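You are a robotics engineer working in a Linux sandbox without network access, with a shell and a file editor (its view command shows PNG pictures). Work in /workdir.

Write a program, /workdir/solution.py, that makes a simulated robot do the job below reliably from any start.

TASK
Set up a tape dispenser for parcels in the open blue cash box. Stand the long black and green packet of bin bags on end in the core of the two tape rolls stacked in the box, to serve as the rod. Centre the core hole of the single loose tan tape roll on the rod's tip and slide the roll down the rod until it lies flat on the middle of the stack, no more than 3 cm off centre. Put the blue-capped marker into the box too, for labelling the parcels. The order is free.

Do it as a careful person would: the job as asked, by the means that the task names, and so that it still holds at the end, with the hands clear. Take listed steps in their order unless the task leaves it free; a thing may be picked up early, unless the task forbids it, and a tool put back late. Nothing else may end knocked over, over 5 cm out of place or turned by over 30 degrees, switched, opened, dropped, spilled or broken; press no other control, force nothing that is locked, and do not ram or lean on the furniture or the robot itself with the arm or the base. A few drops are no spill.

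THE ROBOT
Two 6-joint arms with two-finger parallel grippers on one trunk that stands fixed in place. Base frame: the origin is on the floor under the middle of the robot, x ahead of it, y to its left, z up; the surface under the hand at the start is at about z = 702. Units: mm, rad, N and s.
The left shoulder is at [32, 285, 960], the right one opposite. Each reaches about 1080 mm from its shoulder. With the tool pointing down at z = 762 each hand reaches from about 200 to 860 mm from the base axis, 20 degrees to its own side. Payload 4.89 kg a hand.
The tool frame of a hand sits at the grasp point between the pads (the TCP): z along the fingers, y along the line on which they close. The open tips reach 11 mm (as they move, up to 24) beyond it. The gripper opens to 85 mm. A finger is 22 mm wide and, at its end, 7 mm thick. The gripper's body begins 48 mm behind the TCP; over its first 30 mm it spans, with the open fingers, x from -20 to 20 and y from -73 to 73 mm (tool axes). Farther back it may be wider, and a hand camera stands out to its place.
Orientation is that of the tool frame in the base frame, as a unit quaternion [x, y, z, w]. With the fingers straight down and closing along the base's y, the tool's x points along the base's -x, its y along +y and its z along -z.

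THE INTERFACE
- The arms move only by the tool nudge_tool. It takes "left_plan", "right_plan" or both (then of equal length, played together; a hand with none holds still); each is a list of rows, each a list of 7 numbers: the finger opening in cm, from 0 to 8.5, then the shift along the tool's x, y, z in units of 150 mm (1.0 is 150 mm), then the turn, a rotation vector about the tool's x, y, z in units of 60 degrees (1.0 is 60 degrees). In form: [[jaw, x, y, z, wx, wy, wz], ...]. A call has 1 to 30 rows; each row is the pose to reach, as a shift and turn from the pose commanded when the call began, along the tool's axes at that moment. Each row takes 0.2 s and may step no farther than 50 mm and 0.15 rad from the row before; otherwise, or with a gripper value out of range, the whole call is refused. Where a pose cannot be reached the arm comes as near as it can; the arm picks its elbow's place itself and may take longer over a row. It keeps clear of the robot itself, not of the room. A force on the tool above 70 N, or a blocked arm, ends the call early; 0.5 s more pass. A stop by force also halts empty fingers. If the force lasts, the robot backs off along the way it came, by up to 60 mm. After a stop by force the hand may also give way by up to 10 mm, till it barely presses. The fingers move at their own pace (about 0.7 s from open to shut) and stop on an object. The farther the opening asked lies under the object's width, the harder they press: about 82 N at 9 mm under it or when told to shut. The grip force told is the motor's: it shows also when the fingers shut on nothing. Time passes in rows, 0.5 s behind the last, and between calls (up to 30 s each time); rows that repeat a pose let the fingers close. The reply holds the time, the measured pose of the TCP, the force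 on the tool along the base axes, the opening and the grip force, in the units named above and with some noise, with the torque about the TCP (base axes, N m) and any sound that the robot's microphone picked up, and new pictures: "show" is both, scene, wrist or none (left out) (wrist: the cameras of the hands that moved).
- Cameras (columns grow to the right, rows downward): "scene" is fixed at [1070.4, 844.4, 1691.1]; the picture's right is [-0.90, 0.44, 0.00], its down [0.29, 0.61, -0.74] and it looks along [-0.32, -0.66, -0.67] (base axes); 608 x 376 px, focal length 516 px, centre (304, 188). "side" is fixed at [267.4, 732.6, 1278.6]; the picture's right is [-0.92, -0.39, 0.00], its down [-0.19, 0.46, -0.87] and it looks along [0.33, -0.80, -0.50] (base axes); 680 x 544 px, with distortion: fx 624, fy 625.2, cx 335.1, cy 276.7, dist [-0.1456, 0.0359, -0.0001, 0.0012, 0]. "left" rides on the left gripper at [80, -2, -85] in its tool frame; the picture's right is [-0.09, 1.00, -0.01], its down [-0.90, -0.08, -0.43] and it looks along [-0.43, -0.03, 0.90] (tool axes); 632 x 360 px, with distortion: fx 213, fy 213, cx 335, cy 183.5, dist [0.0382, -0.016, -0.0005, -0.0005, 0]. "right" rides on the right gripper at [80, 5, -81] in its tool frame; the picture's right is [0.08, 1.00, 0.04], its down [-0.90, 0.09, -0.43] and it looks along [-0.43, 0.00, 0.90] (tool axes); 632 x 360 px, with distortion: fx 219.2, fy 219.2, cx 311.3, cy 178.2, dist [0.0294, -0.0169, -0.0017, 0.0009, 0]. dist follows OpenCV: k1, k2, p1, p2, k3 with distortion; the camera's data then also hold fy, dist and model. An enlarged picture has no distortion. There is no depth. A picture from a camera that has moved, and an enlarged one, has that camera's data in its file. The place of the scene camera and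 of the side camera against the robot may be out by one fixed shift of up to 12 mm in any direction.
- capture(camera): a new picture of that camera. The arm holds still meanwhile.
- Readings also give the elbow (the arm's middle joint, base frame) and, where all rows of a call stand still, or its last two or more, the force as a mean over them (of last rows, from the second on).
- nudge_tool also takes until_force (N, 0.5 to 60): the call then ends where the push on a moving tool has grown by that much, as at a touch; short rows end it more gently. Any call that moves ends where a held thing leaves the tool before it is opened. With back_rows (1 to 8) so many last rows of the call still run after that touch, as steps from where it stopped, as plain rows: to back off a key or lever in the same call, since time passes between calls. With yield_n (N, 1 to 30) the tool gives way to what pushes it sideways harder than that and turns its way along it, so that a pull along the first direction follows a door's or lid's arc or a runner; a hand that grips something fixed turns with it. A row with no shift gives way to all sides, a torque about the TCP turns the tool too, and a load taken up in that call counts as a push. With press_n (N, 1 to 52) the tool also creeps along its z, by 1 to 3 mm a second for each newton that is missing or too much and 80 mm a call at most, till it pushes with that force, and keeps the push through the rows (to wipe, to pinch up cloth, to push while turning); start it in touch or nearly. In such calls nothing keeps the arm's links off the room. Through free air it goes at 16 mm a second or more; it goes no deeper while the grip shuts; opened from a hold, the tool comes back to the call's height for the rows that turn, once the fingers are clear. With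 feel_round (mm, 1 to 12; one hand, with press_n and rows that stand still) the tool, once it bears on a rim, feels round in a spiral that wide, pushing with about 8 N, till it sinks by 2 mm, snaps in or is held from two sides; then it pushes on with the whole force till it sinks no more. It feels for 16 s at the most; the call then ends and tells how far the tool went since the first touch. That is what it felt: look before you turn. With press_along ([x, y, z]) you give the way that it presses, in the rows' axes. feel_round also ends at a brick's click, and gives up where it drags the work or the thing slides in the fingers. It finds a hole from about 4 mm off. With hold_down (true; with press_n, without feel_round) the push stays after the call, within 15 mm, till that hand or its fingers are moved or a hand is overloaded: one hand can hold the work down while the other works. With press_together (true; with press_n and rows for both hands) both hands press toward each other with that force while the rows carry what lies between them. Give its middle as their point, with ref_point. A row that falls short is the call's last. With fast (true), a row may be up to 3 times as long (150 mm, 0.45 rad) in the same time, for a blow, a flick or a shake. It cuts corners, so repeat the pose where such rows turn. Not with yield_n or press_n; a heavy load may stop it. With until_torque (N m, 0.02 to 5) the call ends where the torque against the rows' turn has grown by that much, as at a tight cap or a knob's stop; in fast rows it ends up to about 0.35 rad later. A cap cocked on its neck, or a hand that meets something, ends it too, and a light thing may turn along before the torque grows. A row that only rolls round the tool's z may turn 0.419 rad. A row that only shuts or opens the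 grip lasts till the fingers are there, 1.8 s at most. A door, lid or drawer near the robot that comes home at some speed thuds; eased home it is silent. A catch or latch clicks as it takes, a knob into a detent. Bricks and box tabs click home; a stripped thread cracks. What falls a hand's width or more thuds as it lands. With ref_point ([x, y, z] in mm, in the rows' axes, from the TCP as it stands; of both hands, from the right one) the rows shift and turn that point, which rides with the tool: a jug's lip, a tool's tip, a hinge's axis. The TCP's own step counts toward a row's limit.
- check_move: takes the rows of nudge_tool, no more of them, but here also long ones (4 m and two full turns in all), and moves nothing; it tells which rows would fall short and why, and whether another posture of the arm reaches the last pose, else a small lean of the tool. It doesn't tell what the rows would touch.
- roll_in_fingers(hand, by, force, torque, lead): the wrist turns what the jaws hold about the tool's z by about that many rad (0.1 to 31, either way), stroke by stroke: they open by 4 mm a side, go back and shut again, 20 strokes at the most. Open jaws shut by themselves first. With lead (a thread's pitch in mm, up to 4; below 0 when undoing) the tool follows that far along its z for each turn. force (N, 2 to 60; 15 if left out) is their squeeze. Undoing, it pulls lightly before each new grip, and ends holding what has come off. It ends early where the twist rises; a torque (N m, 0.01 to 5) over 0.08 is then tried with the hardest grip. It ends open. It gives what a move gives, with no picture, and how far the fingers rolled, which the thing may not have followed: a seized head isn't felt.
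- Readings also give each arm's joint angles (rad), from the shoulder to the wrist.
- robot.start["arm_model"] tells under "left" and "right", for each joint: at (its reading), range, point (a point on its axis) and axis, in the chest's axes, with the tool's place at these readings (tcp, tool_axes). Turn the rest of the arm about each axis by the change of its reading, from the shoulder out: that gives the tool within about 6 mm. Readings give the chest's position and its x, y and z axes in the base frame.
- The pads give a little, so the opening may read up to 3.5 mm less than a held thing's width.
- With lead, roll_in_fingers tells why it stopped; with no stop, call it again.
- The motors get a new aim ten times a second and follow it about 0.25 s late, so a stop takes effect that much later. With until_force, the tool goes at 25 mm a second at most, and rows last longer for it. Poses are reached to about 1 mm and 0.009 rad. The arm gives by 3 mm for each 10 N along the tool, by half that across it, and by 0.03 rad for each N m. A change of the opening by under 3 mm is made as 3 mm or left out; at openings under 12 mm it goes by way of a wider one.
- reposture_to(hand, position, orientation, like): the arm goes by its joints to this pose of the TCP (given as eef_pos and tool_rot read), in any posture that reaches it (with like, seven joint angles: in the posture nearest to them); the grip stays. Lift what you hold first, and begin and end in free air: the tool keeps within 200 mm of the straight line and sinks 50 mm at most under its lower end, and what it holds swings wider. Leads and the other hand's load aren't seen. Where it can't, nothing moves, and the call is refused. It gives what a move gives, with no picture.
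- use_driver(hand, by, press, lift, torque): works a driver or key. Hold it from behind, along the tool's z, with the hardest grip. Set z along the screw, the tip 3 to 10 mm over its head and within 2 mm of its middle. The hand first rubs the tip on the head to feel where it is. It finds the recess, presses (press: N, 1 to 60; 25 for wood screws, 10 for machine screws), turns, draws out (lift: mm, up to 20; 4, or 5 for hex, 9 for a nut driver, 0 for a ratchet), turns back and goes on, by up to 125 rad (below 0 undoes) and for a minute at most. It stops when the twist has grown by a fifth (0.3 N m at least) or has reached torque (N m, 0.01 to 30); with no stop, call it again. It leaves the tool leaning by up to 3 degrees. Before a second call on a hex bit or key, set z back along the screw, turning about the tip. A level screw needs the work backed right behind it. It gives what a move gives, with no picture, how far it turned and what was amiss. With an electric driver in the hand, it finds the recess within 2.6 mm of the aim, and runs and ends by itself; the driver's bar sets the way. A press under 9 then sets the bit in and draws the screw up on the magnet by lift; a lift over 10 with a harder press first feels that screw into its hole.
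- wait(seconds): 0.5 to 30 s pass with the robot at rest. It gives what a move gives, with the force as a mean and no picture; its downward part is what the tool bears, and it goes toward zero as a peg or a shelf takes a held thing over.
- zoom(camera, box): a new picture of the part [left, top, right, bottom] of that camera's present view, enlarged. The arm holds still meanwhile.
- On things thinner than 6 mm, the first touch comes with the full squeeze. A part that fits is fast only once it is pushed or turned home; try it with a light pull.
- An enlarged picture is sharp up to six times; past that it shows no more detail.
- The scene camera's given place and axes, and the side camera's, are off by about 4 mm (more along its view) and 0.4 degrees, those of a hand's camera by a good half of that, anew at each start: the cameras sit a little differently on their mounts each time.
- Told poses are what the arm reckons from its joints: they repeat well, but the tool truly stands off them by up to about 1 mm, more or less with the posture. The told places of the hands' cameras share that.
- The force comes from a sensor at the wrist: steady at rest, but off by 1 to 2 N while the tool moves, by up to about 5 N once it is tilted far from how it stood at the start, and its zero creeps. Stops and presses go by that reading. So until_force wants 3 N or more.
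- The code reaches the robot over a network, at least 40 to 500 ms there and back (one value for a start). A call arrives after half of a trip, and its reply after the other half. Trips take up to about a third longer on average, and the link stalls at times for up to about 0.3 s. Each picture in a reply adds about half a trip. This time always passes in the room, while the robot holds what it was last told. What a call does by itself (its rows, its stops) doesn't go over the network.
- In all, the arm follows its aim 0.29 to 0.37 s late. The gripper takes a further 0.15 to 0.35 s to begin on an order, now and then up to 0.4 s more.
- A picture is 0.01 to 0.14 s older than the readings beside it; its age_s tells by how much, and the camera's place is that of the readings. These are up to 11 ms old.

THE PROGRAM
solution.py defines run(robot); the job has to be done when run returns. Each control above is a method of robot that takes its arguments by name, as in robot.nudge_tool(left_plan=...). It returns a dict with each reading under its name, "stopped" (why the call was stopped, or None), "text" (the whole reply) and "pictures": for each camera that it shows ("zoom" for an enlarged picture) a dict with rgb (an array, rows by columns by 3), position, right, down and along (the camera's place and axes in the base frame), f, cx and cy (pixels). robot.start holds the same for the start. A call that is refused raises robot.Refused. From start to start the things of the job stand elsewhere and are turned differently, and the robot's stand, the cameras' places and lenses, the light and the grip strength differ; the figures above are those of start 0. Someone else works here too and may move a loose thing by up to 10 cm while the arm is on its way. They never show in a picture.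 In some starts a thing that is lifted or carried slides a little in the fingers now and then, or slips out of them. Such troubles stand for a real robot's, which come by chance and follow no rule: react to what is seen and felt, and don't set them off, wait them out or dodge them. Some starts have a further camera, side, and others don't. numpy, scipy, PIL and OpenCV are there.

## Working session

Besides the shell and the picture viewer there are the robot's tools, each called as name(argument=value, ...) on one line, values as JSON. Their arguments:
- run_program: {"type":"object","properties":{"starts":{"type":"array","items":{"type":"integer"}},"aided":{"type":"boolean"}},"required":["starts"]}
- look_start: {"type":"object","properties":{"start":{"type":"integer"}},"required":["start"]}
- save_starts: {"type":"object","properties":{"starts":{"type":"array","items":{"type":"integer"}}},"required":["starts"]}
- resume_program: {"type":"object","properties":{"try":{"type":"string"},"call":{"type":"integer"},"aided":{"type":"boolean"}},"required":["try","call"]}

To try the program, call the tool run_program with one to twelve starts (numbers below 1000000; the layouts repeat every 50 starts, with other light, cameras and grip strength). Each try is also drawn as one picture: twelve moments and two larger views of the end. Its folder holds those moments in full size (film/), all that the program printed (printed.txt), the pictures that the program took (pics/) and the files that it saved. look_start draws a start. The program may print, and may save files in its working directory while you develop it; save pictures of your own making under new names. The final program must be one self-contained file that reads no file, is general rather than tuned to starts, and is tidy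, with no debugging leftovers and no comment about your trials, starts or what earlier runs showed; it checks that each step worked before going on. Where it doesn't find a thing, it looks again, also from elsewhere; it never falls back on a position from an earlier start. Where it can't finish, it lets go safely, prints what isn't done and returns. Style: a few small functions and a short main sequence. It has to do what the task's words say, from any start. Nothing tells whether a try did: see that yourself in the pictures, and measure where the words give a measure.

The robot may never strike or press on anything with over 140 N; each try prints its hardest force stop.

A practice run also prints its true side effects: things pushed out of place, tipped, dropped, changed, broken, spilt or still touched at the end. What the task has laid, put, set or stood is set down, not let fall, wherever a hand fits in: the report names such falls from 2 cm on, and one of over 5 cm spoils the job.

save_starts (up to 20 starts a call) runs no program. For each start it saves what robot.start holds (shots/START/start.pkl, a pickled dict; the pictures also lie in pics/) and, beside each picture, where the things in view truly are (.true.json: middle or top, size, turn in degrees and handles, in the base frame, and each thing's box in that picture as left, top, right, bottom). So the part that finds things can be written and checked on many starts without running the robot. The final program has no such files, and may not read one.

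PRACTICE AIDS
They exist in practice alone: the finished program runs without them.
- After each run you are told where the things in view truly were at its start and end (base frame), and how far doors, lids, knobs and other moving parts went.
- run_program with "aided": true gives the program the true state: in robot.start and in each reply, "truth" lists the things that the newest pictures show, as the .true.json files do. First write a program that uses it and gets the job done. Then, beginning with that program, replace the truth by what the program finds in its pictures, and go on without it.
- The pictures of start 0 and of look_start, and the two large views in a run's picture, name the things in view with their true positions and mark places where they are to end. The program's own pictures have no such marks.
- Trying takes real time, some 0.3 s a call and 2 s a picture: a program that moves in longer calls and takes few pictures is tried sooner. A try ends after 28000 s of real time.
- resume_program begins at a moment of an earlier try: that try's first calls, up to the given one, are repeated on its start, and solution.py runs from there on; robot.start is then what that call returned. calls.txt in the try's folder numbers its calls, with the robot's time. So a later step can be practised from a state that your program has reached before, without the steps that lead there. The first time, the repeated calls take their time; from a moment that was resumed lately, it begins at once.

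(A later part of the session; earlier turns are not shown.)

```bash
cd /workdir && sed -n 1,430p solution.py
```

```text
"""Sets up a tape dispenser in the cash box.

The left hand lays the marker in the box and then serves as a camera. The right hand stands the
packet of bin bags in the stacked rolls and slides the loose roll down over it.
Lengths are in mm, angles in degrees, forces in N.
"""
from collections import namedtuple

import cv2
import numpy as np
from scipy import ndimage
from scipy.spatial.distance import cdist
from scipy.spatial.transform import Rotation

AHEAD, LEFT, UP = np.eye(3)
TABLE_GUESS = 702      # the surface lies about here; sight and touch then fix it
CRUISE = 285           # height over the table at which a hand clears the open lid
HAND_CAMERA = np.array([80, 0, -84])
ROLL_HEIGHT = 58
TAPE_RADIUS = 39.5     # where the tan tape meets the dark core
WALL_RADIUS = 42.5     # from a roll's axis to the middle of its pinched wall
BOX_FLOOR, BOX_RIM = 3, 54
STACK_HEIGHT = BOX_FLOOR + 2 * ROLL_HEIGHT
PACKET_WIDTH, PACKET_LENGTH = 50, 183
GRIP_TO_FOOT = 143     # how far from its lower end the packet is held
CAP_WIDTH, MARKER_LENGTH = 13.5, 138

Pose = namedtuple("Pose", "position yaw pitch roll", defaults=(0, 0, 0))
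Thing = namedtuple("Thing", "name find level width jaw", defaults=(0, 0))


class Bar(namedtuple("Bar", "centre along length width", defaults=(AHEAD, 0, 0))):
    """Where an oblong thing lies."""

    @property
    def across(self):
        return np.cross(UP, self.along)


class Setback(Exception):
    """A step did not work out and has to be started afresh."""


class Missing(Exception):
    """A thing cannot be found or taken, so that trying again is of no use."""


def heading(yaw):
    return np.array([np.cos(np.radians(yaw)), np.sin(np.radians(yaw)), 0])


def bearing(vector):
    return np.degrees(np.arctan2(vector[1], vector[0]))


def slope(direction):
    return np.degrees(np.arcsin(direction[2]))


def at_height(point, z):
    return np.array([point[0], point[1], z])


def shifted(pose, offset):
    return pose._replace(position=pose.position + offset)


def apart(a, b):
    """Distance seen from above."""
    return np.linalg.norm((a - b)[..., :2], axis=-1)


def tool_axes(yaw, pitch=0, roll=0):
    """Fingers down, pitched towards the hand's camera, rolled sideways, then turned by yaw."""
    return Rotation.from_euler("ZXY", [yaw, roll, pitch], degrees=True).as_matrix() * [-1, 1, -1]


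# ---------------------------------------------------------------- seeing

def colours(picture, points):
    """Red, green and blue at a grid of points, in units of the scene's grey; 0 out of view."""
    rgb = picture["rgb"].astype(np.float32)
    few = rgb[::4, ::4].reshape(-1, 3)
    greys = few[(few.min(1) > 45) & (few.max(1) < 1.5 * few.min(1))]
    rgb /= np.median(greys, axis=0) if len(greys) else 128
    rays = points - picture["position"]
    depth = np.maximum(rays @ picture["along"], 1)
    x, y = rays @ picture["right"] / depth, rays @ picture["down"] / depth
    k1, k2, p1, p2, k3 = picture.get("dist", np.zeros(5))
    r2 = np.minimum(x * x + y * y, 3)
    gain = 1 + r2 * (k1 + r2 * (k2 + r2 * k3))
    x, y = (x * gain + 2 * p1 * x * y + p2 * (r2 + 2 * x * x),
            y * gain + 2 * p2 * x * y + p1 * (r2 + 2 * y * y))
    columns = picture["cx"] + picture["f"] * x - 0.5
    rows = picture["cy"] + picture.get("fy", picture["f"]) * y - 0.5
    return cv2.split(cv2.remap(rgb, np.float32(columns), np.float32(rows), cv2.INTER_LINEAR))


def grid(centre, half_a, half_b=None, a=AHEAD, b=LEFT, step=1):
    """Points of a rectangle in the plane of a and b, one row for each step along a."""
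    half_b = half_a if half_b is None else half_b
    i, j = np.mgrid[-half_a:half_a + 0.5:step, -half_b:half_b + 0.5:step]
    return centre + i[..., None] * a + j[..., None] * b


def is_green(r, g, b):
    return g > 1.25 * np.maximum(r, b) + 0.06


def is_blue(r, g, b):
    return (b > 1.5 * r + 0.1) & (b > 1.1 * g)


def is_tan(r, g, b):
    return (np.minimum(r, g) > 1.15 * b + 0.05) & (r < 1.7 * g)


def is_red(r, g, b):
    return (r > 1.5 * g + 0.1) & (g < 1.2 * b + 0.03)


def patches(mask, smallest):
    """The connected patches of a mask as lists of (row, column), largest first."""
    labels, _ = ndimage.label(mask)
    sizes = np.bincount(labels.ravel())[1:]
    return [np.argwhere(labels == k + 1) for k in np.argsort(-sizes)[:40] if sizes[k] >= smallest]


def enclose(cells, points):
    """The rectangle round some cells of a grid that follows their long, straight edges."""
    def sharpness(yaw):
        offsets = 4 * cells @ heading(yaw + 90)[:2]
        profile = np.pad(np.bincount(np.int32(offsets - offsets.min())), 20).astype(float)
        return np.sum(ndimage.gaussian_filter1d(profile, 6, order=1) ** 2)

    rough = bearing(np.linalg.eigh(np.cov(cells.T))[1][:, 1])
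    yaw = max(rough + np.arange(-6, 6, 0.2), key=sharpness)
    sides = np.array([heading(yaw), heading(yaw + 90)])[:, :2]
    along, across = sides @ cells.T
    slices = [across[along // 4 == k] for k in np.unique(along // 4)]
    low = np.array([along.min(), np.median([part.min() for part in slices])])
    high = np.array([along.max(), np.median([part.max() for part in slices])])
    sides = sides @ (np.array([points[1, 0], points[0, 1]]) - points[0, 0])
    return Bar(points[0, 0] + (low + high) / 2 @ sides, sides[0], *(high - low + 1))


def fit_ring(picture, centre):
    """Middle and radius of the circle where core and tape meet, and the share of it in view."""
    spokes = np.array([heading(angle) for angle in range(0, 360, 5)])
    radii = np.arange(-6, 6, 0.25) + TAPE_RADIUS
    r, g, b = colours(picture, centre + spokes[:, None] * radii[:, None])
    rise = ndimage.gaussian_filter1d(r + g, 3, axis=1, order=1, mode="nearest")
    edge, clear = radii[rise.argmax(1)], rise.max(1) > 0.015
    design, good = np.c_[spokes[:, :2], np.ones(len(spokes))], clear
    for tolerance in (4, 2, 1, 1):
        fit = np.linalg.lstsq(design[good], edge[good], rcond=None)[0]
        good = clear & (abs(design @ fit - edge) < tolerance)
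    return centre + at_height(fit, 0), fit[2], good.mean()


def find_ring(picture, near, reach):
    """The top face of a flat roll at the height of `near`; its width is that of the core."""
    points = grid(near, reach + 50)
    r, g, b = colours(picture, points)
    rise = np.array(np.gradient(cv2.GaussianBlur(np.log(r + g + 0.3), (0, 0), 1.5)))
    rise /= np.hypot(*rise) + 0.02
    offsets = np.mgrid[-48:49, -48:49]
    radius = np.hypot(*offsets)
    edge, face = abs(radius - TAPE_RADIUS) < 1.5, abs(radius - TAPE_RADIUS - 5) < 2
    score = sum(cv2.filter2D(s, -1, edge * o / TAPE_RADIUS) for s, o in zip(rise, offsets))
    score *= cv2.filter2D(np.float32(is_tan(r, g, b)), -1, face / face.sum()) > 0.4
    if score.max() < 0.4 * edge.sum():
        return None
    centre, radius, share = fit_ring(picture, points.reshape(-1, 3)[score.argmax()])
    if share < 0.5 or abs(radius - TAPE_RADIUS) > 4.5:
        return None
    return Bar(centre, width=2 * radius)


def find_tipped(picture, near, reach):
    """A roll that stands on its edge, pointing the way that it would roll."""
    points = grid(near, reach + 50)
    r, g, b = (cv2.blur(plane, (5, 5)) for plane in colours(picture, points))
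    tape = (r > 0.55) & (g > 0.79 * r) & (g < r) & (g + b / 2 > 0.98 * r) & (b < 0.72 * r)
    tape = ndimage.binary_closing(ndimage.binary_opening(tape, iterations=6), iterations=9)
    rolls = [enclose(cells, points) for cells in patches(tape, 3000)]
    return next((roll for roll in rolls if 48 < roll.width < 70 < roll.length < 120), None)


def find_box(picture, stack):
    """The rim of the box round the stack, pointing from its front wall to its lid."""
    points = grid(stack + UP * (BOX_RIM - STACK_HEIGHT) - AHEAD * 60, 90, 180)
    body = is_blue(*colours(picture, points)) | (apart(points, stack) < 70)
    body = ndimage.binary_opening(ndimage.binary_fill_holes(body), iterations=10)
    inside = points[tuple(patches(body, 1)[0].T)]
    middle = inside.mean(0)

    def walls(yaw):
        """How far the front, left and right walls lie from the middle."""
        ways = np.array([heading(yaw + turn) for turn in (180, 90, -90)])
        return np.percentile((inside - middle) @ ways.T, 99.7, axis=0) + 1

    yaw = min(np.arange(-25, 25, 0.5), key=lambda yaw: walls(yaw).sum())
    front, left, right = walls(yaw)
    width, depth = left + right, 0.66 * (left + right)
    centre = middle + heading(yaw) * (depth / 2 - front) + heading(yaw + 90) * (left - right) / 2
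    plausible = 210 < width < 275 and apart(centre, stack) < 35
    return Bar(centre, heading(yaw), depth, width) if plausible else None


def find_packet(picture, near, reach, plane=(AHEAD, LEFT)):
    """The packet in the given plane: its green stripe, widened towards its lettered side."""
    points = grid(near, reach + 100, None, *plane)
    green = patches(ndimage.binary_opening(is_green(*colours(picture, points))), 50)
    if not green or len(green[0]) < 150:
        return None
    parts = [part for part in green if cdist(part[::20], green[0][::20]).min() < 60]
    stripe = enclose(np.vstack(parts), points)
    across = np.cross(np.cross(*plane), stripe.along)
    spare = max(PACKET_WIDTH - stripe.width, 0) / 2

    def lettering(side):
        middle = stripe.centre + side * across * PACKET_WIDTH / 2
        reds = colours(picture, grid(middle, 70, spare, stripe.along, across, 2))[0]
        return np.abs(np.diff(np.log(reds + 0.2), axis=0)).mean()

    return stripe._replace(centre=stripe.centre + max(1, -1, key=lettering) * spare * across)


def find_held(picture, grip):
    """The packet hanging from the fingers; where it shows no green stripe, by its dark outline."""
    held = find_packet(picture, grip - UP * 55, 40, (AHEAD, UP))
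    if held and held.length > 140 and held.width > 15:
        return held
    points = grid(grip - UP * 90, 130, 85, AHEAD, UP)
    r, g, b = colours(picture, points)
    dark = (r < 0.45) & ~is_blue(r, g, b) & (np.linalg.norm(points - grip, axis=2) < GRIP_TO_FOOT)
    dark = ndimage.binary_closing(ndimage.binary_opening(dark), iterations=12)
    body = patches(dark & (points[..., 2] < grip[2] - 30), 2000)
    return enclose(body[0], points)._replace(width=0) if body else None


def find_propped(packet, picture, other):
    """The packet, pointing upwards, if a second picture shows that one end is off the ground."""
    again, eye = find_packet(other, packet.centre, 150), picture["position"]
    if not again:
        return None
    normal = np.cross(again.along, again.centre - other["position"])

    def quarter_point(way):
        ray = packet.centre + way * packet.length / 4 - eye
        return eye + ray * ((again.centre - eye) @ normal) / (ray @ normal)

    way = max(packet.along, -packet.along, key=lambda way: quarter_point(way)[2])
    high, low = quarter_point(way), packet.centre - way * packet.length / 2 - UP * 15
    along = (high - low) / np.linalg.norm(high - low)
    propped = Bar(high - along * PACKET_LENGTH / 4, along, PACKET_LENGTH)
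    return propped if 17 < slope(along) < 60 else None


def find_marker(picture, near, reach):
    """The marker lying at the height of `near`, pointing from its cap to its tail."""
    points, found = grid(near, reach + 80), []
    blue = ndimage.binary_opening(is_blue(*colours(picture, points)), iterations=2)
    for cells in patches(blue, 250):
        cap = enclose(cells, points)
        if not (30 < cap.length < 75 and 8 < cap.width < 24):
            continue

        def barrel(yaw):
            """How well a white line with blue rings runs this way from the cap."""
            strip = grid(cap.centre + heading(yaw) * 62, 30, 12, heading(yaw), heading(yaw + 90))
            r, _, b = colours(picture, strip)
            profile = (2 * b - r).mean(0)
            return profile[7:18].mean() - profile[[0, 1, -2, -1]].mean()

        yaw = max(bearing(cap.along) + np.r_[-10:11, 170:191], key=barrel)
        if barrel(yaw) > 0.1:
            centre = cap.centre + heading(yaw) * (MARKER_LENGTH - cap.length) / 2
            found.append(Bar(centre, heading(yaw), MARKER_LENGTH, cap.width))
    return min(found, key=lambda marker: apart(marker.centre, near), default=None)


def find_tip(picture, stack):
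    """The top of the packet standing in the stack, seen from above."""
    points = grid(stack + UP * 50, 60)
    green = ndimage.binary_opening(is_green(*colours(picture, points)))
    if green.sum() < 400:
        return None
    centre, radius = cv2.minEnclosingCircle(np.float32(points[green][:, :2]))
    tip = at_height(centre, stack[2] + PACKET_LENGTH - 2 * ROLL_HEIGHT)
    return tip if radius < 40 and apart(tip, stack) < 22 else None


def find_stack(picture, near, reach):
    """A roll with the blue box round it."""
    ring = find_ring(picture, near, reach)
    if ring and is_blue(*colours(picture, grid(ring.centre - UP * 65, 90))).mean() > 0.2:
        return ring
    return None


def find_stapler(picture, near):
    """Points on the top of the stapler, which has a glossy red arm over a slightly longer base."""
    points = grid(near + UP * 58, 250, step=5)
    red = ndimage.binary_opening(is_red(*colours(picture, points)))
    top = np.zeros(red.shape, np.uint8)
    for cells in patches(ndimage.binary_closing(red, iterations=5), 30):
        cv2.fillConvexPoly(top, cv2.convexHull(np.int32(cells[:, ::-1])), 1)
    return points[ndimage.binary_dilation(top)]


def white_in_box(picture, box):
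    """Square millimetres of white barrel on the floor of the box, left of the stack."""
    middle = box.centre + box.across * 85 + UP * (10 - BOX_RIM)
    r, _, b = colours(picture, grid(middle, box.length / 2 - 8, 28, box.along, box.across))
    return np.sum((r > 0.3) & (r > 0.55 * b) & (r < 1.15 * b))


STACK = Thing("the stack", find_stack, STACK_HEIGHT)
MARKER = Thing("the marker", find_marker, 7, CAP_WIDTH, 30)
PACKET = Thing("the packet", find_packet, 26, PACKET_WIDTH, 72)
ROLL = Thing("the roll", find_ring, ROLL_HEIGHT, 14, 40)
TIPPED_ROLL = Thing("the roll", find_tipped, 80, ROLL_HEIGHT, 85)


# ---------------------------------------------------------------- moving

class Arm:
    """One hand, steered by poses in the base frame."""

    def __init__(self, robot, name):
        self.robot, self.name, self.state = robot, name, robot.start
        self.side = 1 if name == "left" else -1
        self.jaw, self.yaw = 85, 0
        self.trail = []         # the poses passed with the held thing; empty for an empty hand

    def reading(self, key):
        return np.array(self.state[f"{self.name}_{key}"])

    def pose(self):
        axes = Rotation.from_quat(self.reading("tool_rot")).as_matrix() * [-1, 1, -1]
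        yaw, roll, pitch = Rotation.from_matrix(axes).as_euler("ZXY", degrees=True)
        self.yaw += (yaw - self.yaw + 180) % 360 - 180
        return Pose(self.reading("eef_pos"), self.yaw, pitch, roll)

    def look(self):
        return self.robot.capture(camera=self.name)["pictures"][self.name]

    def rows(self, goal, step, turn_step=7):
        """A straight way to the goal that starts and ends softly."""
        now = self.pose()
        back = tool_axes(*now[1:]).T
        shift, turn = back @ (goal.position - now.position), np.subtract(goal[1:], now[1:])
        steps = max(np.linalg.norm(shift) / step, np.linalg.norm(turn) / turn_step)
        rows = []
        for part in np.sin(np.linspace(0, np.pi / 2, int(1.6 * steps) + 2)[1:]) ** 2:
            axes = back @ tool_axes(*(now[1:] + part * turn))
            turned = Rotation.from_matrix(axes).as_rotvec(degrees=True)
            if rows and turned @ rows[-1][4:] < -60:    # past half a turn
                turned *= 1 - 360 / np.linalg.norm(turned)
            rows.append([self.jaw / 10, *part * shift / 150, *turned / 60])
        return rows

    def reaches(self, goal):
        reply = self.robot.check_move(**{f"{self.name}_plan": self.rows(goal, 100, 30)})
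        return "every row is in reach" in reply["text"]

    def play(self, rows, **options):
        """Runs some rows and tells whether a touch that was asked for ended them."""
        self.state = self.robot.nudge_tool(**{f"{self.name}_plan": rows}, **options)
        stopped = self.state["stopped"] or ""
        if self.trail:
            self.trail.append(self.pose())
            if "left the tool" in stopped or self.reading("opening") < self.jaw + 6:
                self.trail = []
                raise Setback("the load slipped out of the fingers")
        if stopped and "as much as was asked" not in stopped:
            raise Setback(stopped)
        return bool(stopped)

    def move(self, goal, step=40, **options):
        """Goes straight to a pose and tells whether it touched something on the way."""
        for _ in range(0, len(self.rows(goal, step)), 30):
            if self.play(self.rows(goal, step)[:30], **options):
                return True
        if np.linalg.norm(self.pose().position - goal.position) > 12:
            raise Setback("the hand fell short")
        return False

    def rise(self, z):
        """Goes straight up to a height, or as far as the arm reaches."""
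        missing = z - self.pose().position[2]
        if missing > 5:
            self.play(self.rows(shifted(self.pose(), UP * missing), 30))

    def withdraw(self):
        """Draws the fingers back along their own length."""
        now = self.pose()
        self.move(shifted(now, tool_axes(*now[1:])[:, 2] * -70), step=20)

    def creep(self, goal, force=6):
        """Goes slowly through a tight place, where nothing should be touched."""
        if self.move(goal, step=15, until_force=force):
            raise Setback("something is in the way")

    def touch_down(self, goal):
        """Sinks till the hand or its load meets the ground, which is about at the goal."""
        self.creep(shifted(goal, UP * 16))
        if not self.move(shifted(goal, UP * -18), step=2.2, until_force=4):
            raise Setback("there is no ground where it should be")

    def set_jaw(self, opening):
        self.jaw, self.trail = opening, []
        self.play([[opening / 10, 0, 0, 0, 0, 0, 0]] * 2)

    def grip(self, width):
        before = self.jaw
        self.set_jaw(max(width - 15, 0))
        if abs(self.reading("opening") - width) > 6:
            self.set_jaw(before)
            raise Setback("the fingers missed")
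        self.trail = [self.pose()]

    def set_down(self, lowest):
        """Lowers the load till it rests, and lets go."""
        now = self.pose()
        self.move(now._replace(position=at_height(now.position, lowest)), step=4, until_force=4)
        self.set_jaw(self.reading("opening") + 15)
```

```bash
cd /workdir && sed -n 430,860p solution.py
```

```text
    def put_back(self):
        """Takes the held thing back the way it came."""
        origin, *way = self.trail
        for pose in reversed(way):
            self.move(pose)
        self.set_down(origin.position[2] - 5)


def clearance(pose, jaw, tops):
    """Least distance between the hand and upright columns, given by their top points."""
    levels = [(11, jaw / 2 + 8, 22), (11, jaw / 2 + 14, 12), (11, jaw / 2 + 14, -10),
              (13, jaw / 2 + 32, -22), (14, 70, -70),
              (38, 38, -100), (45, 45, -170), (55, 55, -240)]
    outline = [(i * x, j * y, z) for x, y, z in levels for i in (-1, 1) for j in (-1, 0, 1)]
    outline += [(x, y, -85) for x in (-55, 63, 97) for y in (-20, 20)]
    hand = pose.position + outline @ tool_axes(*pose[1:]).T
    return np.maximum(cdist(hand[:, :2], tops[:, :2]) - 3, hand[:, 2:] - tops[:, 2]).min()


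def gap(points, others):
    return cdist(points[:, :2], others[:, :2]).min()


def footprint(bar):
    return grid(bar.centre, bar.length / 2, bar.width / 2, bar.along, bar.across, 5).reshape(-1, 3)


def alike(pose, other):
    return apart(pose.position, other.position) < 6 and np.allclose(pose[1:], other[1:], atol=8)


def marker_grasp(centre, along):
    """The fingertips take the marker near its rear end, with the hand leaning back."""
    angles = bearing(along), -15
    return Pose(centre - along * 39 - tool_axes(*angles)[:, 2] * 20, *angles)


def packet_grasps(packet):
    """Near one end, so that the other can go down to the floor of the box."""
    yaws = sorted(bearing(packet.along) + np.arange(-360, 361, 180), key=abs)[:3]
    offset = GRIP_TO_FOOT - packet.length / 2
    return [Pose(packet.centre + heading(yaw) * offset + UP * 6, yaw, 28) for yaw in yaws]


def plain_grasps(bar, distance, rolls):
    """From above, anywhere along a lying thing, with the tool that far from its axis."""
    turns = [(bearing(way * bar.along), 0, roll) for roll in rolls for way in (1, -1)]
    return [Pose(bar.centre + bar.along * offset - tool_axes(*turn)[:, 2] * distance, *turn)
            for offset in (0, 18, -18, 36, -36, 54, -54) for turn in turns]


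def roll_grasp(top, pitch, yaw=-90):
    """One finger in the core and one outside pinch the wall."""
    return Pose(top - heading(yaw + 90) * WALL_RADIUS - UP * 2, yaw, pitch)


# ---------------------------------------------------------------- finding and picking up

class Bench:
    """Both hands, and what they have seen of the table."""

    def __init__(self, robot):
        self.left, self.right = Arm(robot, "left"), Arm(robot, "right")
        self.table = TABLE_GUESS
        self.stack = self.box = self.tip = None
        self.seen = {}          # where each thing was seen last
        self.clutter = np.empty((0, 3))
        self.failed = []        # grasps that have not worked

    def look_down(self, arm, spot):
        """A picture from as nearly straight above a spot as the empty hand reaches."""
        arm.rise(self.table + CRUISE)
        arm.jaw = 85
        views = (0, 0, 20), (0, 0, 10), (0, 90 * arm.side, 20), (80, 0, 0), (280, 0, -20)
        for back, *angles in views:
            camera = at_height(spot, self.table + 405) - AHEAD * back
            pose = Pose(camera - tool_axes(*angles) @ HAND_CAMERA, *angles)
            if arm.reaches(pose):
                break
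        arm.move(pose)
        return arm.look()

    def search(self, arm, thing):
        """Looks where the thing was last, then over the table, till it is seen from right above."""
        spots = [np.array([x, arm.side * y, 0]) for x in (660, 500, 820) for y in (280, 520, 40)]
        for spot in ([self.seen[thing].centre] if thing in self.seen else []) + spots:
            for _ in range(3):
                picture = self.look_down(arm, spot)
                found = thing.find(picture, at_height(spot, self.table + thing.level), 300)
                if not found:
                    break
                if apart(found.centre, spot) < 30:
                    self.seen[thing] = found
                    return found, picture
                spot = found.centre
        raise Missing(f"{thing.name} is nowhere to be seen")

    def survey_box(self):
        ring, picture = self.search(self.left, STACK)
        self.stack, self.tip = ring.centre, find_tip(picture, ring.centre)
        self.box = find_box(picture, ring.centre) or self.box
        if not self.box:
            raise Setback("the walls of the box are not to be made out")

    def watch(self):
        """The left hand stands aside, with its camera on the stack."""
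        self.left.move(Pose(self.stack + [0, 235, 215], -90, -40))

    def stand_by(self, yaw=0, pitch=0, height=CRUISE):
        """The right hand stands beside the box, with room to turn."""
        self.right.rise(self.table + height)
        self.right.move(Pose(at_height(self.stack - [40, 320, 0], self.table + height), yaw, pitch))

    def lid(self):
        """The top of the open lid and of the space behind it."""
        box = self.box
        return footprint(Bar(box.centre + box.along * 160 + UP * 175, box.along, 155, box.width))

    def obstacles(self, thing):
        """The tops of all that may stand near a thing."""
        key = Bar(self.box.centre - self.box.along * 95, self.box.along, 40, 30)
        tops = [self.clutter, self.lid(), footprint(self.box), footprint(key)]
        if PACKET in self.seen and thing is not PACKET:
            packet = self.seen[PACKET]._replace(width=PACKET_WIDTH)
            tops.append(footprint(packet) + UP * PACKET.level)
        for other in {STACK, ROLL}.intersection(self.seen) - {thing}:
            tops.append([self.seen[other].centre + heading(yaw) * 48 for yaw in range(0, 360, 6)])
        return np.vstack(tops)

    def choose(self, arm, thing, grasps, jaw, least_room=-np.inf):
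        """The first grasp in reach that leaves ample room round the hand, or else the roomiest."""
        tops = self.obstacles(thing)
        rooms = [min(clearance(grasp, jaw, tops), 10) for grasp in grasps]
        for room, grasp in sorted(zip(rooms, grasps), key=lambda pair: -pair[0]):
            failed = any(alike(grasp, old) for old in self.failed)
            with_margin = shifted(grasp, UP * 160)._replace(yaw=1.05 * grasp.yaw)
            if room >= least_room and not failed and arm.reaches(with_margin):
                return grasp
        return None

    def check_place(self, arm, thing):
        """Raises if the thing is seen to have moved, and tells whether it is seen at all."""
        before = self.seen[thing]
        found = thing.find(arm.look(), before.centre, 110)
        if not found:
            return False
        leeway = 24 + slope(before.along) + abs(found.length - before.length) / 2
        if apart(found.centre, before.centre) > leeway:
            self.seen[thing] = found
            raise Setback(f"{thing.name} has been moved")
        return True

    def approach(self, arm, thing, grasp, jaw):
        """Goes down towards a grasp in stages and looks again at each."""
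        if not grasp:
            raise Missing(f"{thing.name} lies where the hand cannot take it")
        self.failed.append(grasp)
        arm.move(shifted(grasp, UP * 150))
        if not self.check_place(arm, thing):
            raise Setback(f"{thing.name} is out of sight")
        arm.move(shifted(grasp, UP * 75))
        self.check_place(arm, thing)
        arm.set_jaw(jaw)

    def take(self, arm, thing, grasp):
        """Grips a thing and lifts it just enough to feel that nothing else comes along."""
        self.approach(arm, thing, grasp, thing.jaw)
        if thing is MARKER:
            arm.touch_down(grasp)
            arm.move(shifted(arm.pose(), UP * 1.5))
            self.table = arm.pose().position[2] - 26    # the fingertips are now just over it
        else:
            arm.creep(grasp)
        self.check_place(arm, thing)
        arm.grip(thing.width)
        arm.creep(shifted(arm.pose(), UP * 6), force=9)
        self.failed.clear()

    def roll_aside(self, arm):
        """Presses on the packet and rolls it off what leaves no room for a finger beside it."""
        bar, tops = self.seen[PACKET], self.obstacles(PACKET)
        shifts = bar.across * 55, bar.across * -55
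        shift = max(shifts, key=lambda shift: gap(footprint(bar) + shift, tops))
        press = self.choose(arm, PACKET, plain_grasps(bar, 46, [0, 15, -15]), 16)
        self.approach(arm, PACKET, press, 16)
        arm.touch_down(press)
        arm.play(arm.rows(shifted(arm.pose(), shift), 5), press_n=6)

    def way_out(self, arm, thing, wanted):
        """A short shift that takes the held thing to where the wanted grasp has room."""
        bar, tops = self.seen[thing]._replace(width=thing.width), self.obstacles(thing)

        def merit(shift):
            rooms = [clearance(shifted(pose, shift), thing.jaw, tops)
                     for pose in (arm.pose(), wanted)]
            return min(25, *rooms, gap(footprint(bar) + shift, tops)) - np.linalg.norm(shift) / 50

        to_stack = at_height(self.stack, self.table + thing.level) - bar.centre
        farthest = 260 if thing is MARKER else 400
        shifts = [to_stack + self.box.along * x + self.box.across * arm.side * y
                  for x in range(-60, 50, 20) for y in range(170, farthest, 15)]
        return at_height(max(shifts, key=merit), 0)

    def move_clear(self, arm, thing, wanted):
        """Takes a hemmed-in thing wherever the fingers fit, and lays it flat in the open."""
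        bar, slant = self.seen[thing], slope(self.seen[thing].along)
        distance, rolls = (17, [0]) if thing is MARKER else (10, [0, 15, -15])
        grasps = plain_grasps(bar, distance, rolls)
        if thing is PACKET and not slant and not self.choose(arm, thing, grasps, thing.jaw, 2):
            return self.roll_aside(arm)
        self.take(arm, thing, self.choose(arm, thing, grasps, thing.jaw))
        if slant:
            arm.rise(arm.pose().position[2] + 80)
        start, shift = arm.pose(), self.way_out(arm, thing, wanted)
        arm.creep(shifted(start, self.box.across * (shift @ self.box.across)))
        flat = start._replace(pitch=slant * np.sign(bar.along @ heading(start.yaw)))
        arm.creep(shifted(flat, shift))
        arm.set_down(self.table + 15)
        self.seen[thing] = bar._replace(centre=bar.centre + shift)

    def pick(self, arm, thing, grasps):
        """Lifts a thing by one of the grasps and tells by which."""
        bar = self.seen[thing]._replace(width=thing.width)
        grasp = self.choose(arm, thing, grasps, thing.jaw, 2)
        if not grasp or slope(bar.along) or gap(footprint(bar), self.lid()) < 10:
            self.move_clear(arm, thing, min(grasps, key=lambda grasp: abs(grasp.yaw)))
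            raise Setback(f"{thing.name} had to be brought into the open first")
        self.take(arm, thing, grasp)
        return grasp

    def free_hands(self):
        """Puts back what is still in a hand and lifts both hands clear."""
        for arm in self.left, self.right:
            if arm.trail:
                arm.put_back()
            arm.rise(self.table + CRUISE)


# ---------------------------------------------------------------- the job

def marker_is_in(bench):
    bench.survey_box()
    picture = bench.look_down(bench.left, bench.stack + bench.box.across * 90)
    return white_in_box(picture, bench.box) > 150


def stow_marker(bench):
    """Lays the marker on the floor of the box, left of the stack."""
    arm, box = bench.left, bench.box
    marker, picture = bench.search(arm, MARKER)
    bench.clutter = find_stapler(picture, marker.centre)
    bench.pick(arm, MARKER, [marker_grasp(marker.centre, way * marker.along) for way in (1, -1)])
    spot = box.centre + box.across * (65 + (bench.stack - box.centre) @ box.across)
    goal = marker_grasp(at_height(spot, bench.table + BOX_FLOOR + MARKER.level), box.along)
    arm.rise(bench.table + 115)
    arm.move(shifted(goal, UP * 90 + box.across * 170))
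    arm.move(shifted(goal, UP * 80 + box.across * 10))
    arm.creep(shifted(goal, UP * 50))
    arm.touch_down(goal)
    arm.set_jaw(20)
    arm.move(shifted(goal, UP * 60), step=20)
    arm.move(shifted(goal, UP * 170 + box.across * 20))


def rod_stands(bench):
    if bench.stack is not None:
        bench.stand_by()
    bench.survey_box()
    bench.watch()
    return bench.tip is not None


def locate_packet(bench):
    """Finds the packet, which may be propped up on something or partly hidden under the lid."""
    packet, picture = bench.search(bench.right, PACKET)
    props = bench.obstacles(PACKET)
    if gap(footprint(packet._replace(width=0)), props[props[:, 2] < bench.table + 150]) < 10:
        aside = packet.centre - packet.across * np.sign(packet.across @ (AHEAD + LEFT)) * 150
        packet = find_propped(packet, picture, bench.look_down(bench.right, aside)) or packet
    hidden = PACKET_LENGTH - packet.length
    if hidden > 15:
        inwards = packet.along * np.sign(packet.along @ (bench.lid().mean(0) - packet.centre))
        packet = packet._replace(centre=packet.centre + inwards * hidden / 2, length=PACKET_LENGTH)
    bench.seen[PACKET] = packet
    return packet


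def fetch_packet(bench):
    """Takes the packet and brings it upright over the stack."""
    arm = bench.right
    if ROLL not in bench.seen:
        bench.search(arm, ROLL)
    grasp = bench.pick(arm, PACKET, packet_grasps(locate_packet(bench)))
    bench.stand_by(grasp.yaw, grasp.pitch, 120)
    bench.stand_by(0, grasp.pitch, 120)
    arm.move(Pose(bench.stack + [-10, -230, 140], 0, -35))
    arm.move(Pose(bench.stack + [-6, 0, 180], 0, grasp.pitch - 90))


def green_side(lying, held):
    """Which way the held packet's green side faces, by how much green showed in two views."""
    was_up = lying.width > 45
    if held.length < 177 and held.width > 15:   # its seams are seen edge on
        return heading(180 if was_up else 0)
    return heading((122 if was_up else 50) * (1 if held.width > 39 else -1))


def gauge_packet(bench):
    """The held packet's foot in the tool's frame, the pitch that sets it upright, and the
    way that its green side then faces."""
    hand, picture = bench.right.pose(), bench.left.look()
    ring, held = find_ring(picture, bench.stack, 25), find_held(picture, hand.position)
    if not ring or not held or apart(ring.centre, bench.stack) > 18:
        raise Setback("the packet is not to be seen over the stack")
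    down = held.along * -np.sign(held.along[2])
    foot = held.centre + down * min(held.length + 12, PACKET_LENGTH) / 2 - hand.position
    foot += AHEAD * (bench.stack - ring.centre)
    if not 128 < np.linalg.norm(foot) < 185 or down[2] > -0.5:
        raise Setback("the packet sits badly in the fingers")
    upright = hand.pitch + np.degrees(np.arcsin(down[0]))
    return foot @ tool_axes(*hand[1:]), upright, green_side(bench.seen[PACKET], held)


def stand_rod(bench):
    """The packet stands on a thin seam that lies towards its green side. It is leant that way
    against the core before it is let go, where it presses least on the loose rolls."""
    arm = bench.right
    fetch_packet(bench)
    foot, upright, side = gauge_packet(bench)
    if abs(upright - arm.pose().pitch) > 8:     # it has swung round in the fingers
        arm.move(arm.pose()._replace(pitch=upright))
        foot, upright, side = gauge_packet(bench)

    def foot_at(depth, lean=0):
        angles = 0, upright + lean * side[0], -lean * side[1]
        return Pose(bench.stack - UP * depth - tool_axes(*angles) @ foot, *angles)

    arm.move(foot_at(-15))
    arm.creep(foot_at(97))
    arm.touch_down(shifted(foot_at(2 * ROLL_HEIGHT, lean=5.8), side))
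    for opening in arm.reading("opening") + [3.5, 8, 24]:
        arm.set_jaw(opening)
    arm.withdraw()
    del bench.seen[PACKET]


def roll_is_on(bench):
    bench.stand_by()
    top = find_ring(bench.look_down(bench.left, bench.stack), bench.stack + UP * ROLL_HEIGHT, 40)
    return bool(top) and apart(top.centre, bench.stack) < 25


def lay_roll_flat(bench):
    """Takes a roll that stands on its edge by its faces, and tilts it over beside the box."""
    arm = bench.right
    roll, _ = bench.search(arm, TIPPED_ROLL)
    grasp = bench.choose(arm, TIPPED_ROLL, plain_grasps(roll, 15, [0])[:6], TIPPED_ROLL.jaw)
    bench.take(arm, TIPPED_ROLL, grasp)
    bench.stand_by(-90, 0, 170)
    arm.move(shifted(arm.pose(), UP * -70)._replace(roll=65))
    arm.set_down(bench.table + 40)
    arm.withdraw()


def locate_roll(bench):
    try:
        return bench.search(bench.right, ROLL)[0]
    except Missing:
        bench.seen.pop(ROLL, None)
    lay_roll_flat(bench)
    raise Setback("the roll had to be laid flat first")


def fetch_roll(bench):
    """Takes the roll, centres it over the rod's tip and tells the pitch at which it is held."""
    arm = bench.right
    beside, over = bench.stack - [10, 225, 0], bench.tip + UP * (ROLL_HEIGHT + 25)
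    least = next((pitch for pitch in (0, 10) if arm.reaches(roll_grasp(over, pitch))), 20)
    roll = locate_roll(bench)
    yaws = sorted(range(-150, 180, 30), key=lambda yaw: abs(yaw + 89))
    grasps = [roll_grasp(roll.centre, pitch, yaw) for pitch in (least, 25) for yaw in yaws]
    grasp = bench.choose(arm, ROLL, grasps, ROLL.jaw)
    bench.take(arm, ROLL, grasp)
    for place in beside, over:
        arm.rise(place[2])
        arm.move(roll_grasp(place, grasp.pitch))
    return grasp.pitch


def thread_roll(bench):
    """Slides the roll down the leaning rod, leaving room for the finger in its core."""
    if not rod_stands(bench):
        raise Missing("the rod no longer stands in the stack")
    arm, pitch = bench.right, fetch_roll(bench)
    seat = bench.stack + UP * ROLL_HEIGHT
    lean = at_height(bench.tip - seat, 0)
    for height, finger_room in (52, 2), (32, 2), (30, 8), (16, 8):
        arm.creep(roll_grasp(seat + 1.3 * lean - AHEAD * finger_room + UP * height, pitch))
    arm.touch_down(roll_grasp(seat + 0.7 * lean - AHEAD * 5, pitch))
    arm.set_jaw(21)
    arm.move(shifted(arm.pose(), UP * 80), step=20)


def carry_out(bench, is_done, step, tries=25):
    """Repeats a step till its result is seen, and tells whether it is."""
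    for tries_left in range(tries, -1, -1):
        try:
            bench.free_hands()
            if is_done(bench):
                return True
            if tries_left:
                step(bench)
        except (Setback, bench.left.robot.Refused) as trouble:
            print("Setback:", trouble)
        except Missing as trouble:
            print("Giving up:", trouble)
            break
    return False


def run(robot):
    bench = Bench(robot)
    if not carry_out(bench, marker_is_in, stow_marker):
        print("Not done: the marker is not in the box.")
    if not carry_out(bench, rod_stands, stand_rod):
        print("Not done: the packet does not stand in the stack, and the roll is not on it.")
    elif not carry_out(bench, roll_is_on, thread_roll):
        print("Not done: the roll does not lie on the stack.")
```

View /workdir/runs/039_start49/film.png

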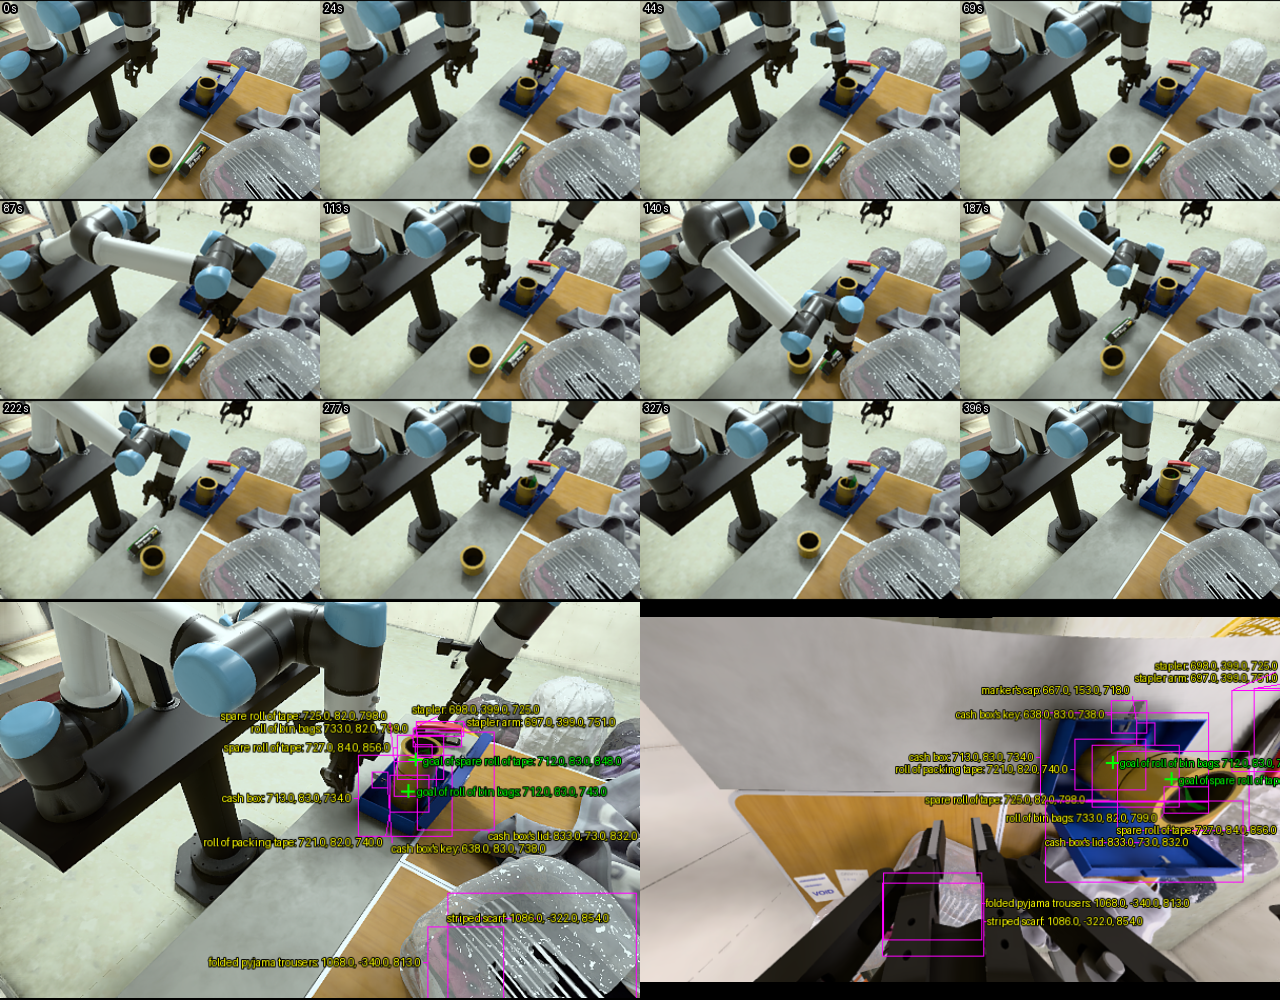

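```bash
cd /workdir && for s in 40 41 42 43 44 45 46 47 48 49; do echo "== $s"; cmp solution.py runs/039_start$s/solution.py; cat runs/039_start$s/printed.txt; done
```

```text
== 40
== 41
Setback: the load slipped out of the fingers
Setback: the packet has been moved
Setback: the load slipped out of the fingers
== 42
Setback: the marker had to be brought into the open first
Setback: the load slipped out of the fingers
== 43
Setback: the load slipped out of the fingers
Setback: the load slipped out of the fingers
== 44
Setback: the load slipped out of the fingers
Setback: the load slipped out of the fingers
== 45
Setback: something is in the way
== 46
== 47
Setback: the roll has been moved
== 48
== 49
Setback: the load slipped out of the fingers
Setback: the packet had to be brought into the open first
Setback: the fingers missed
Setback: the load slipped out of the fingers
```

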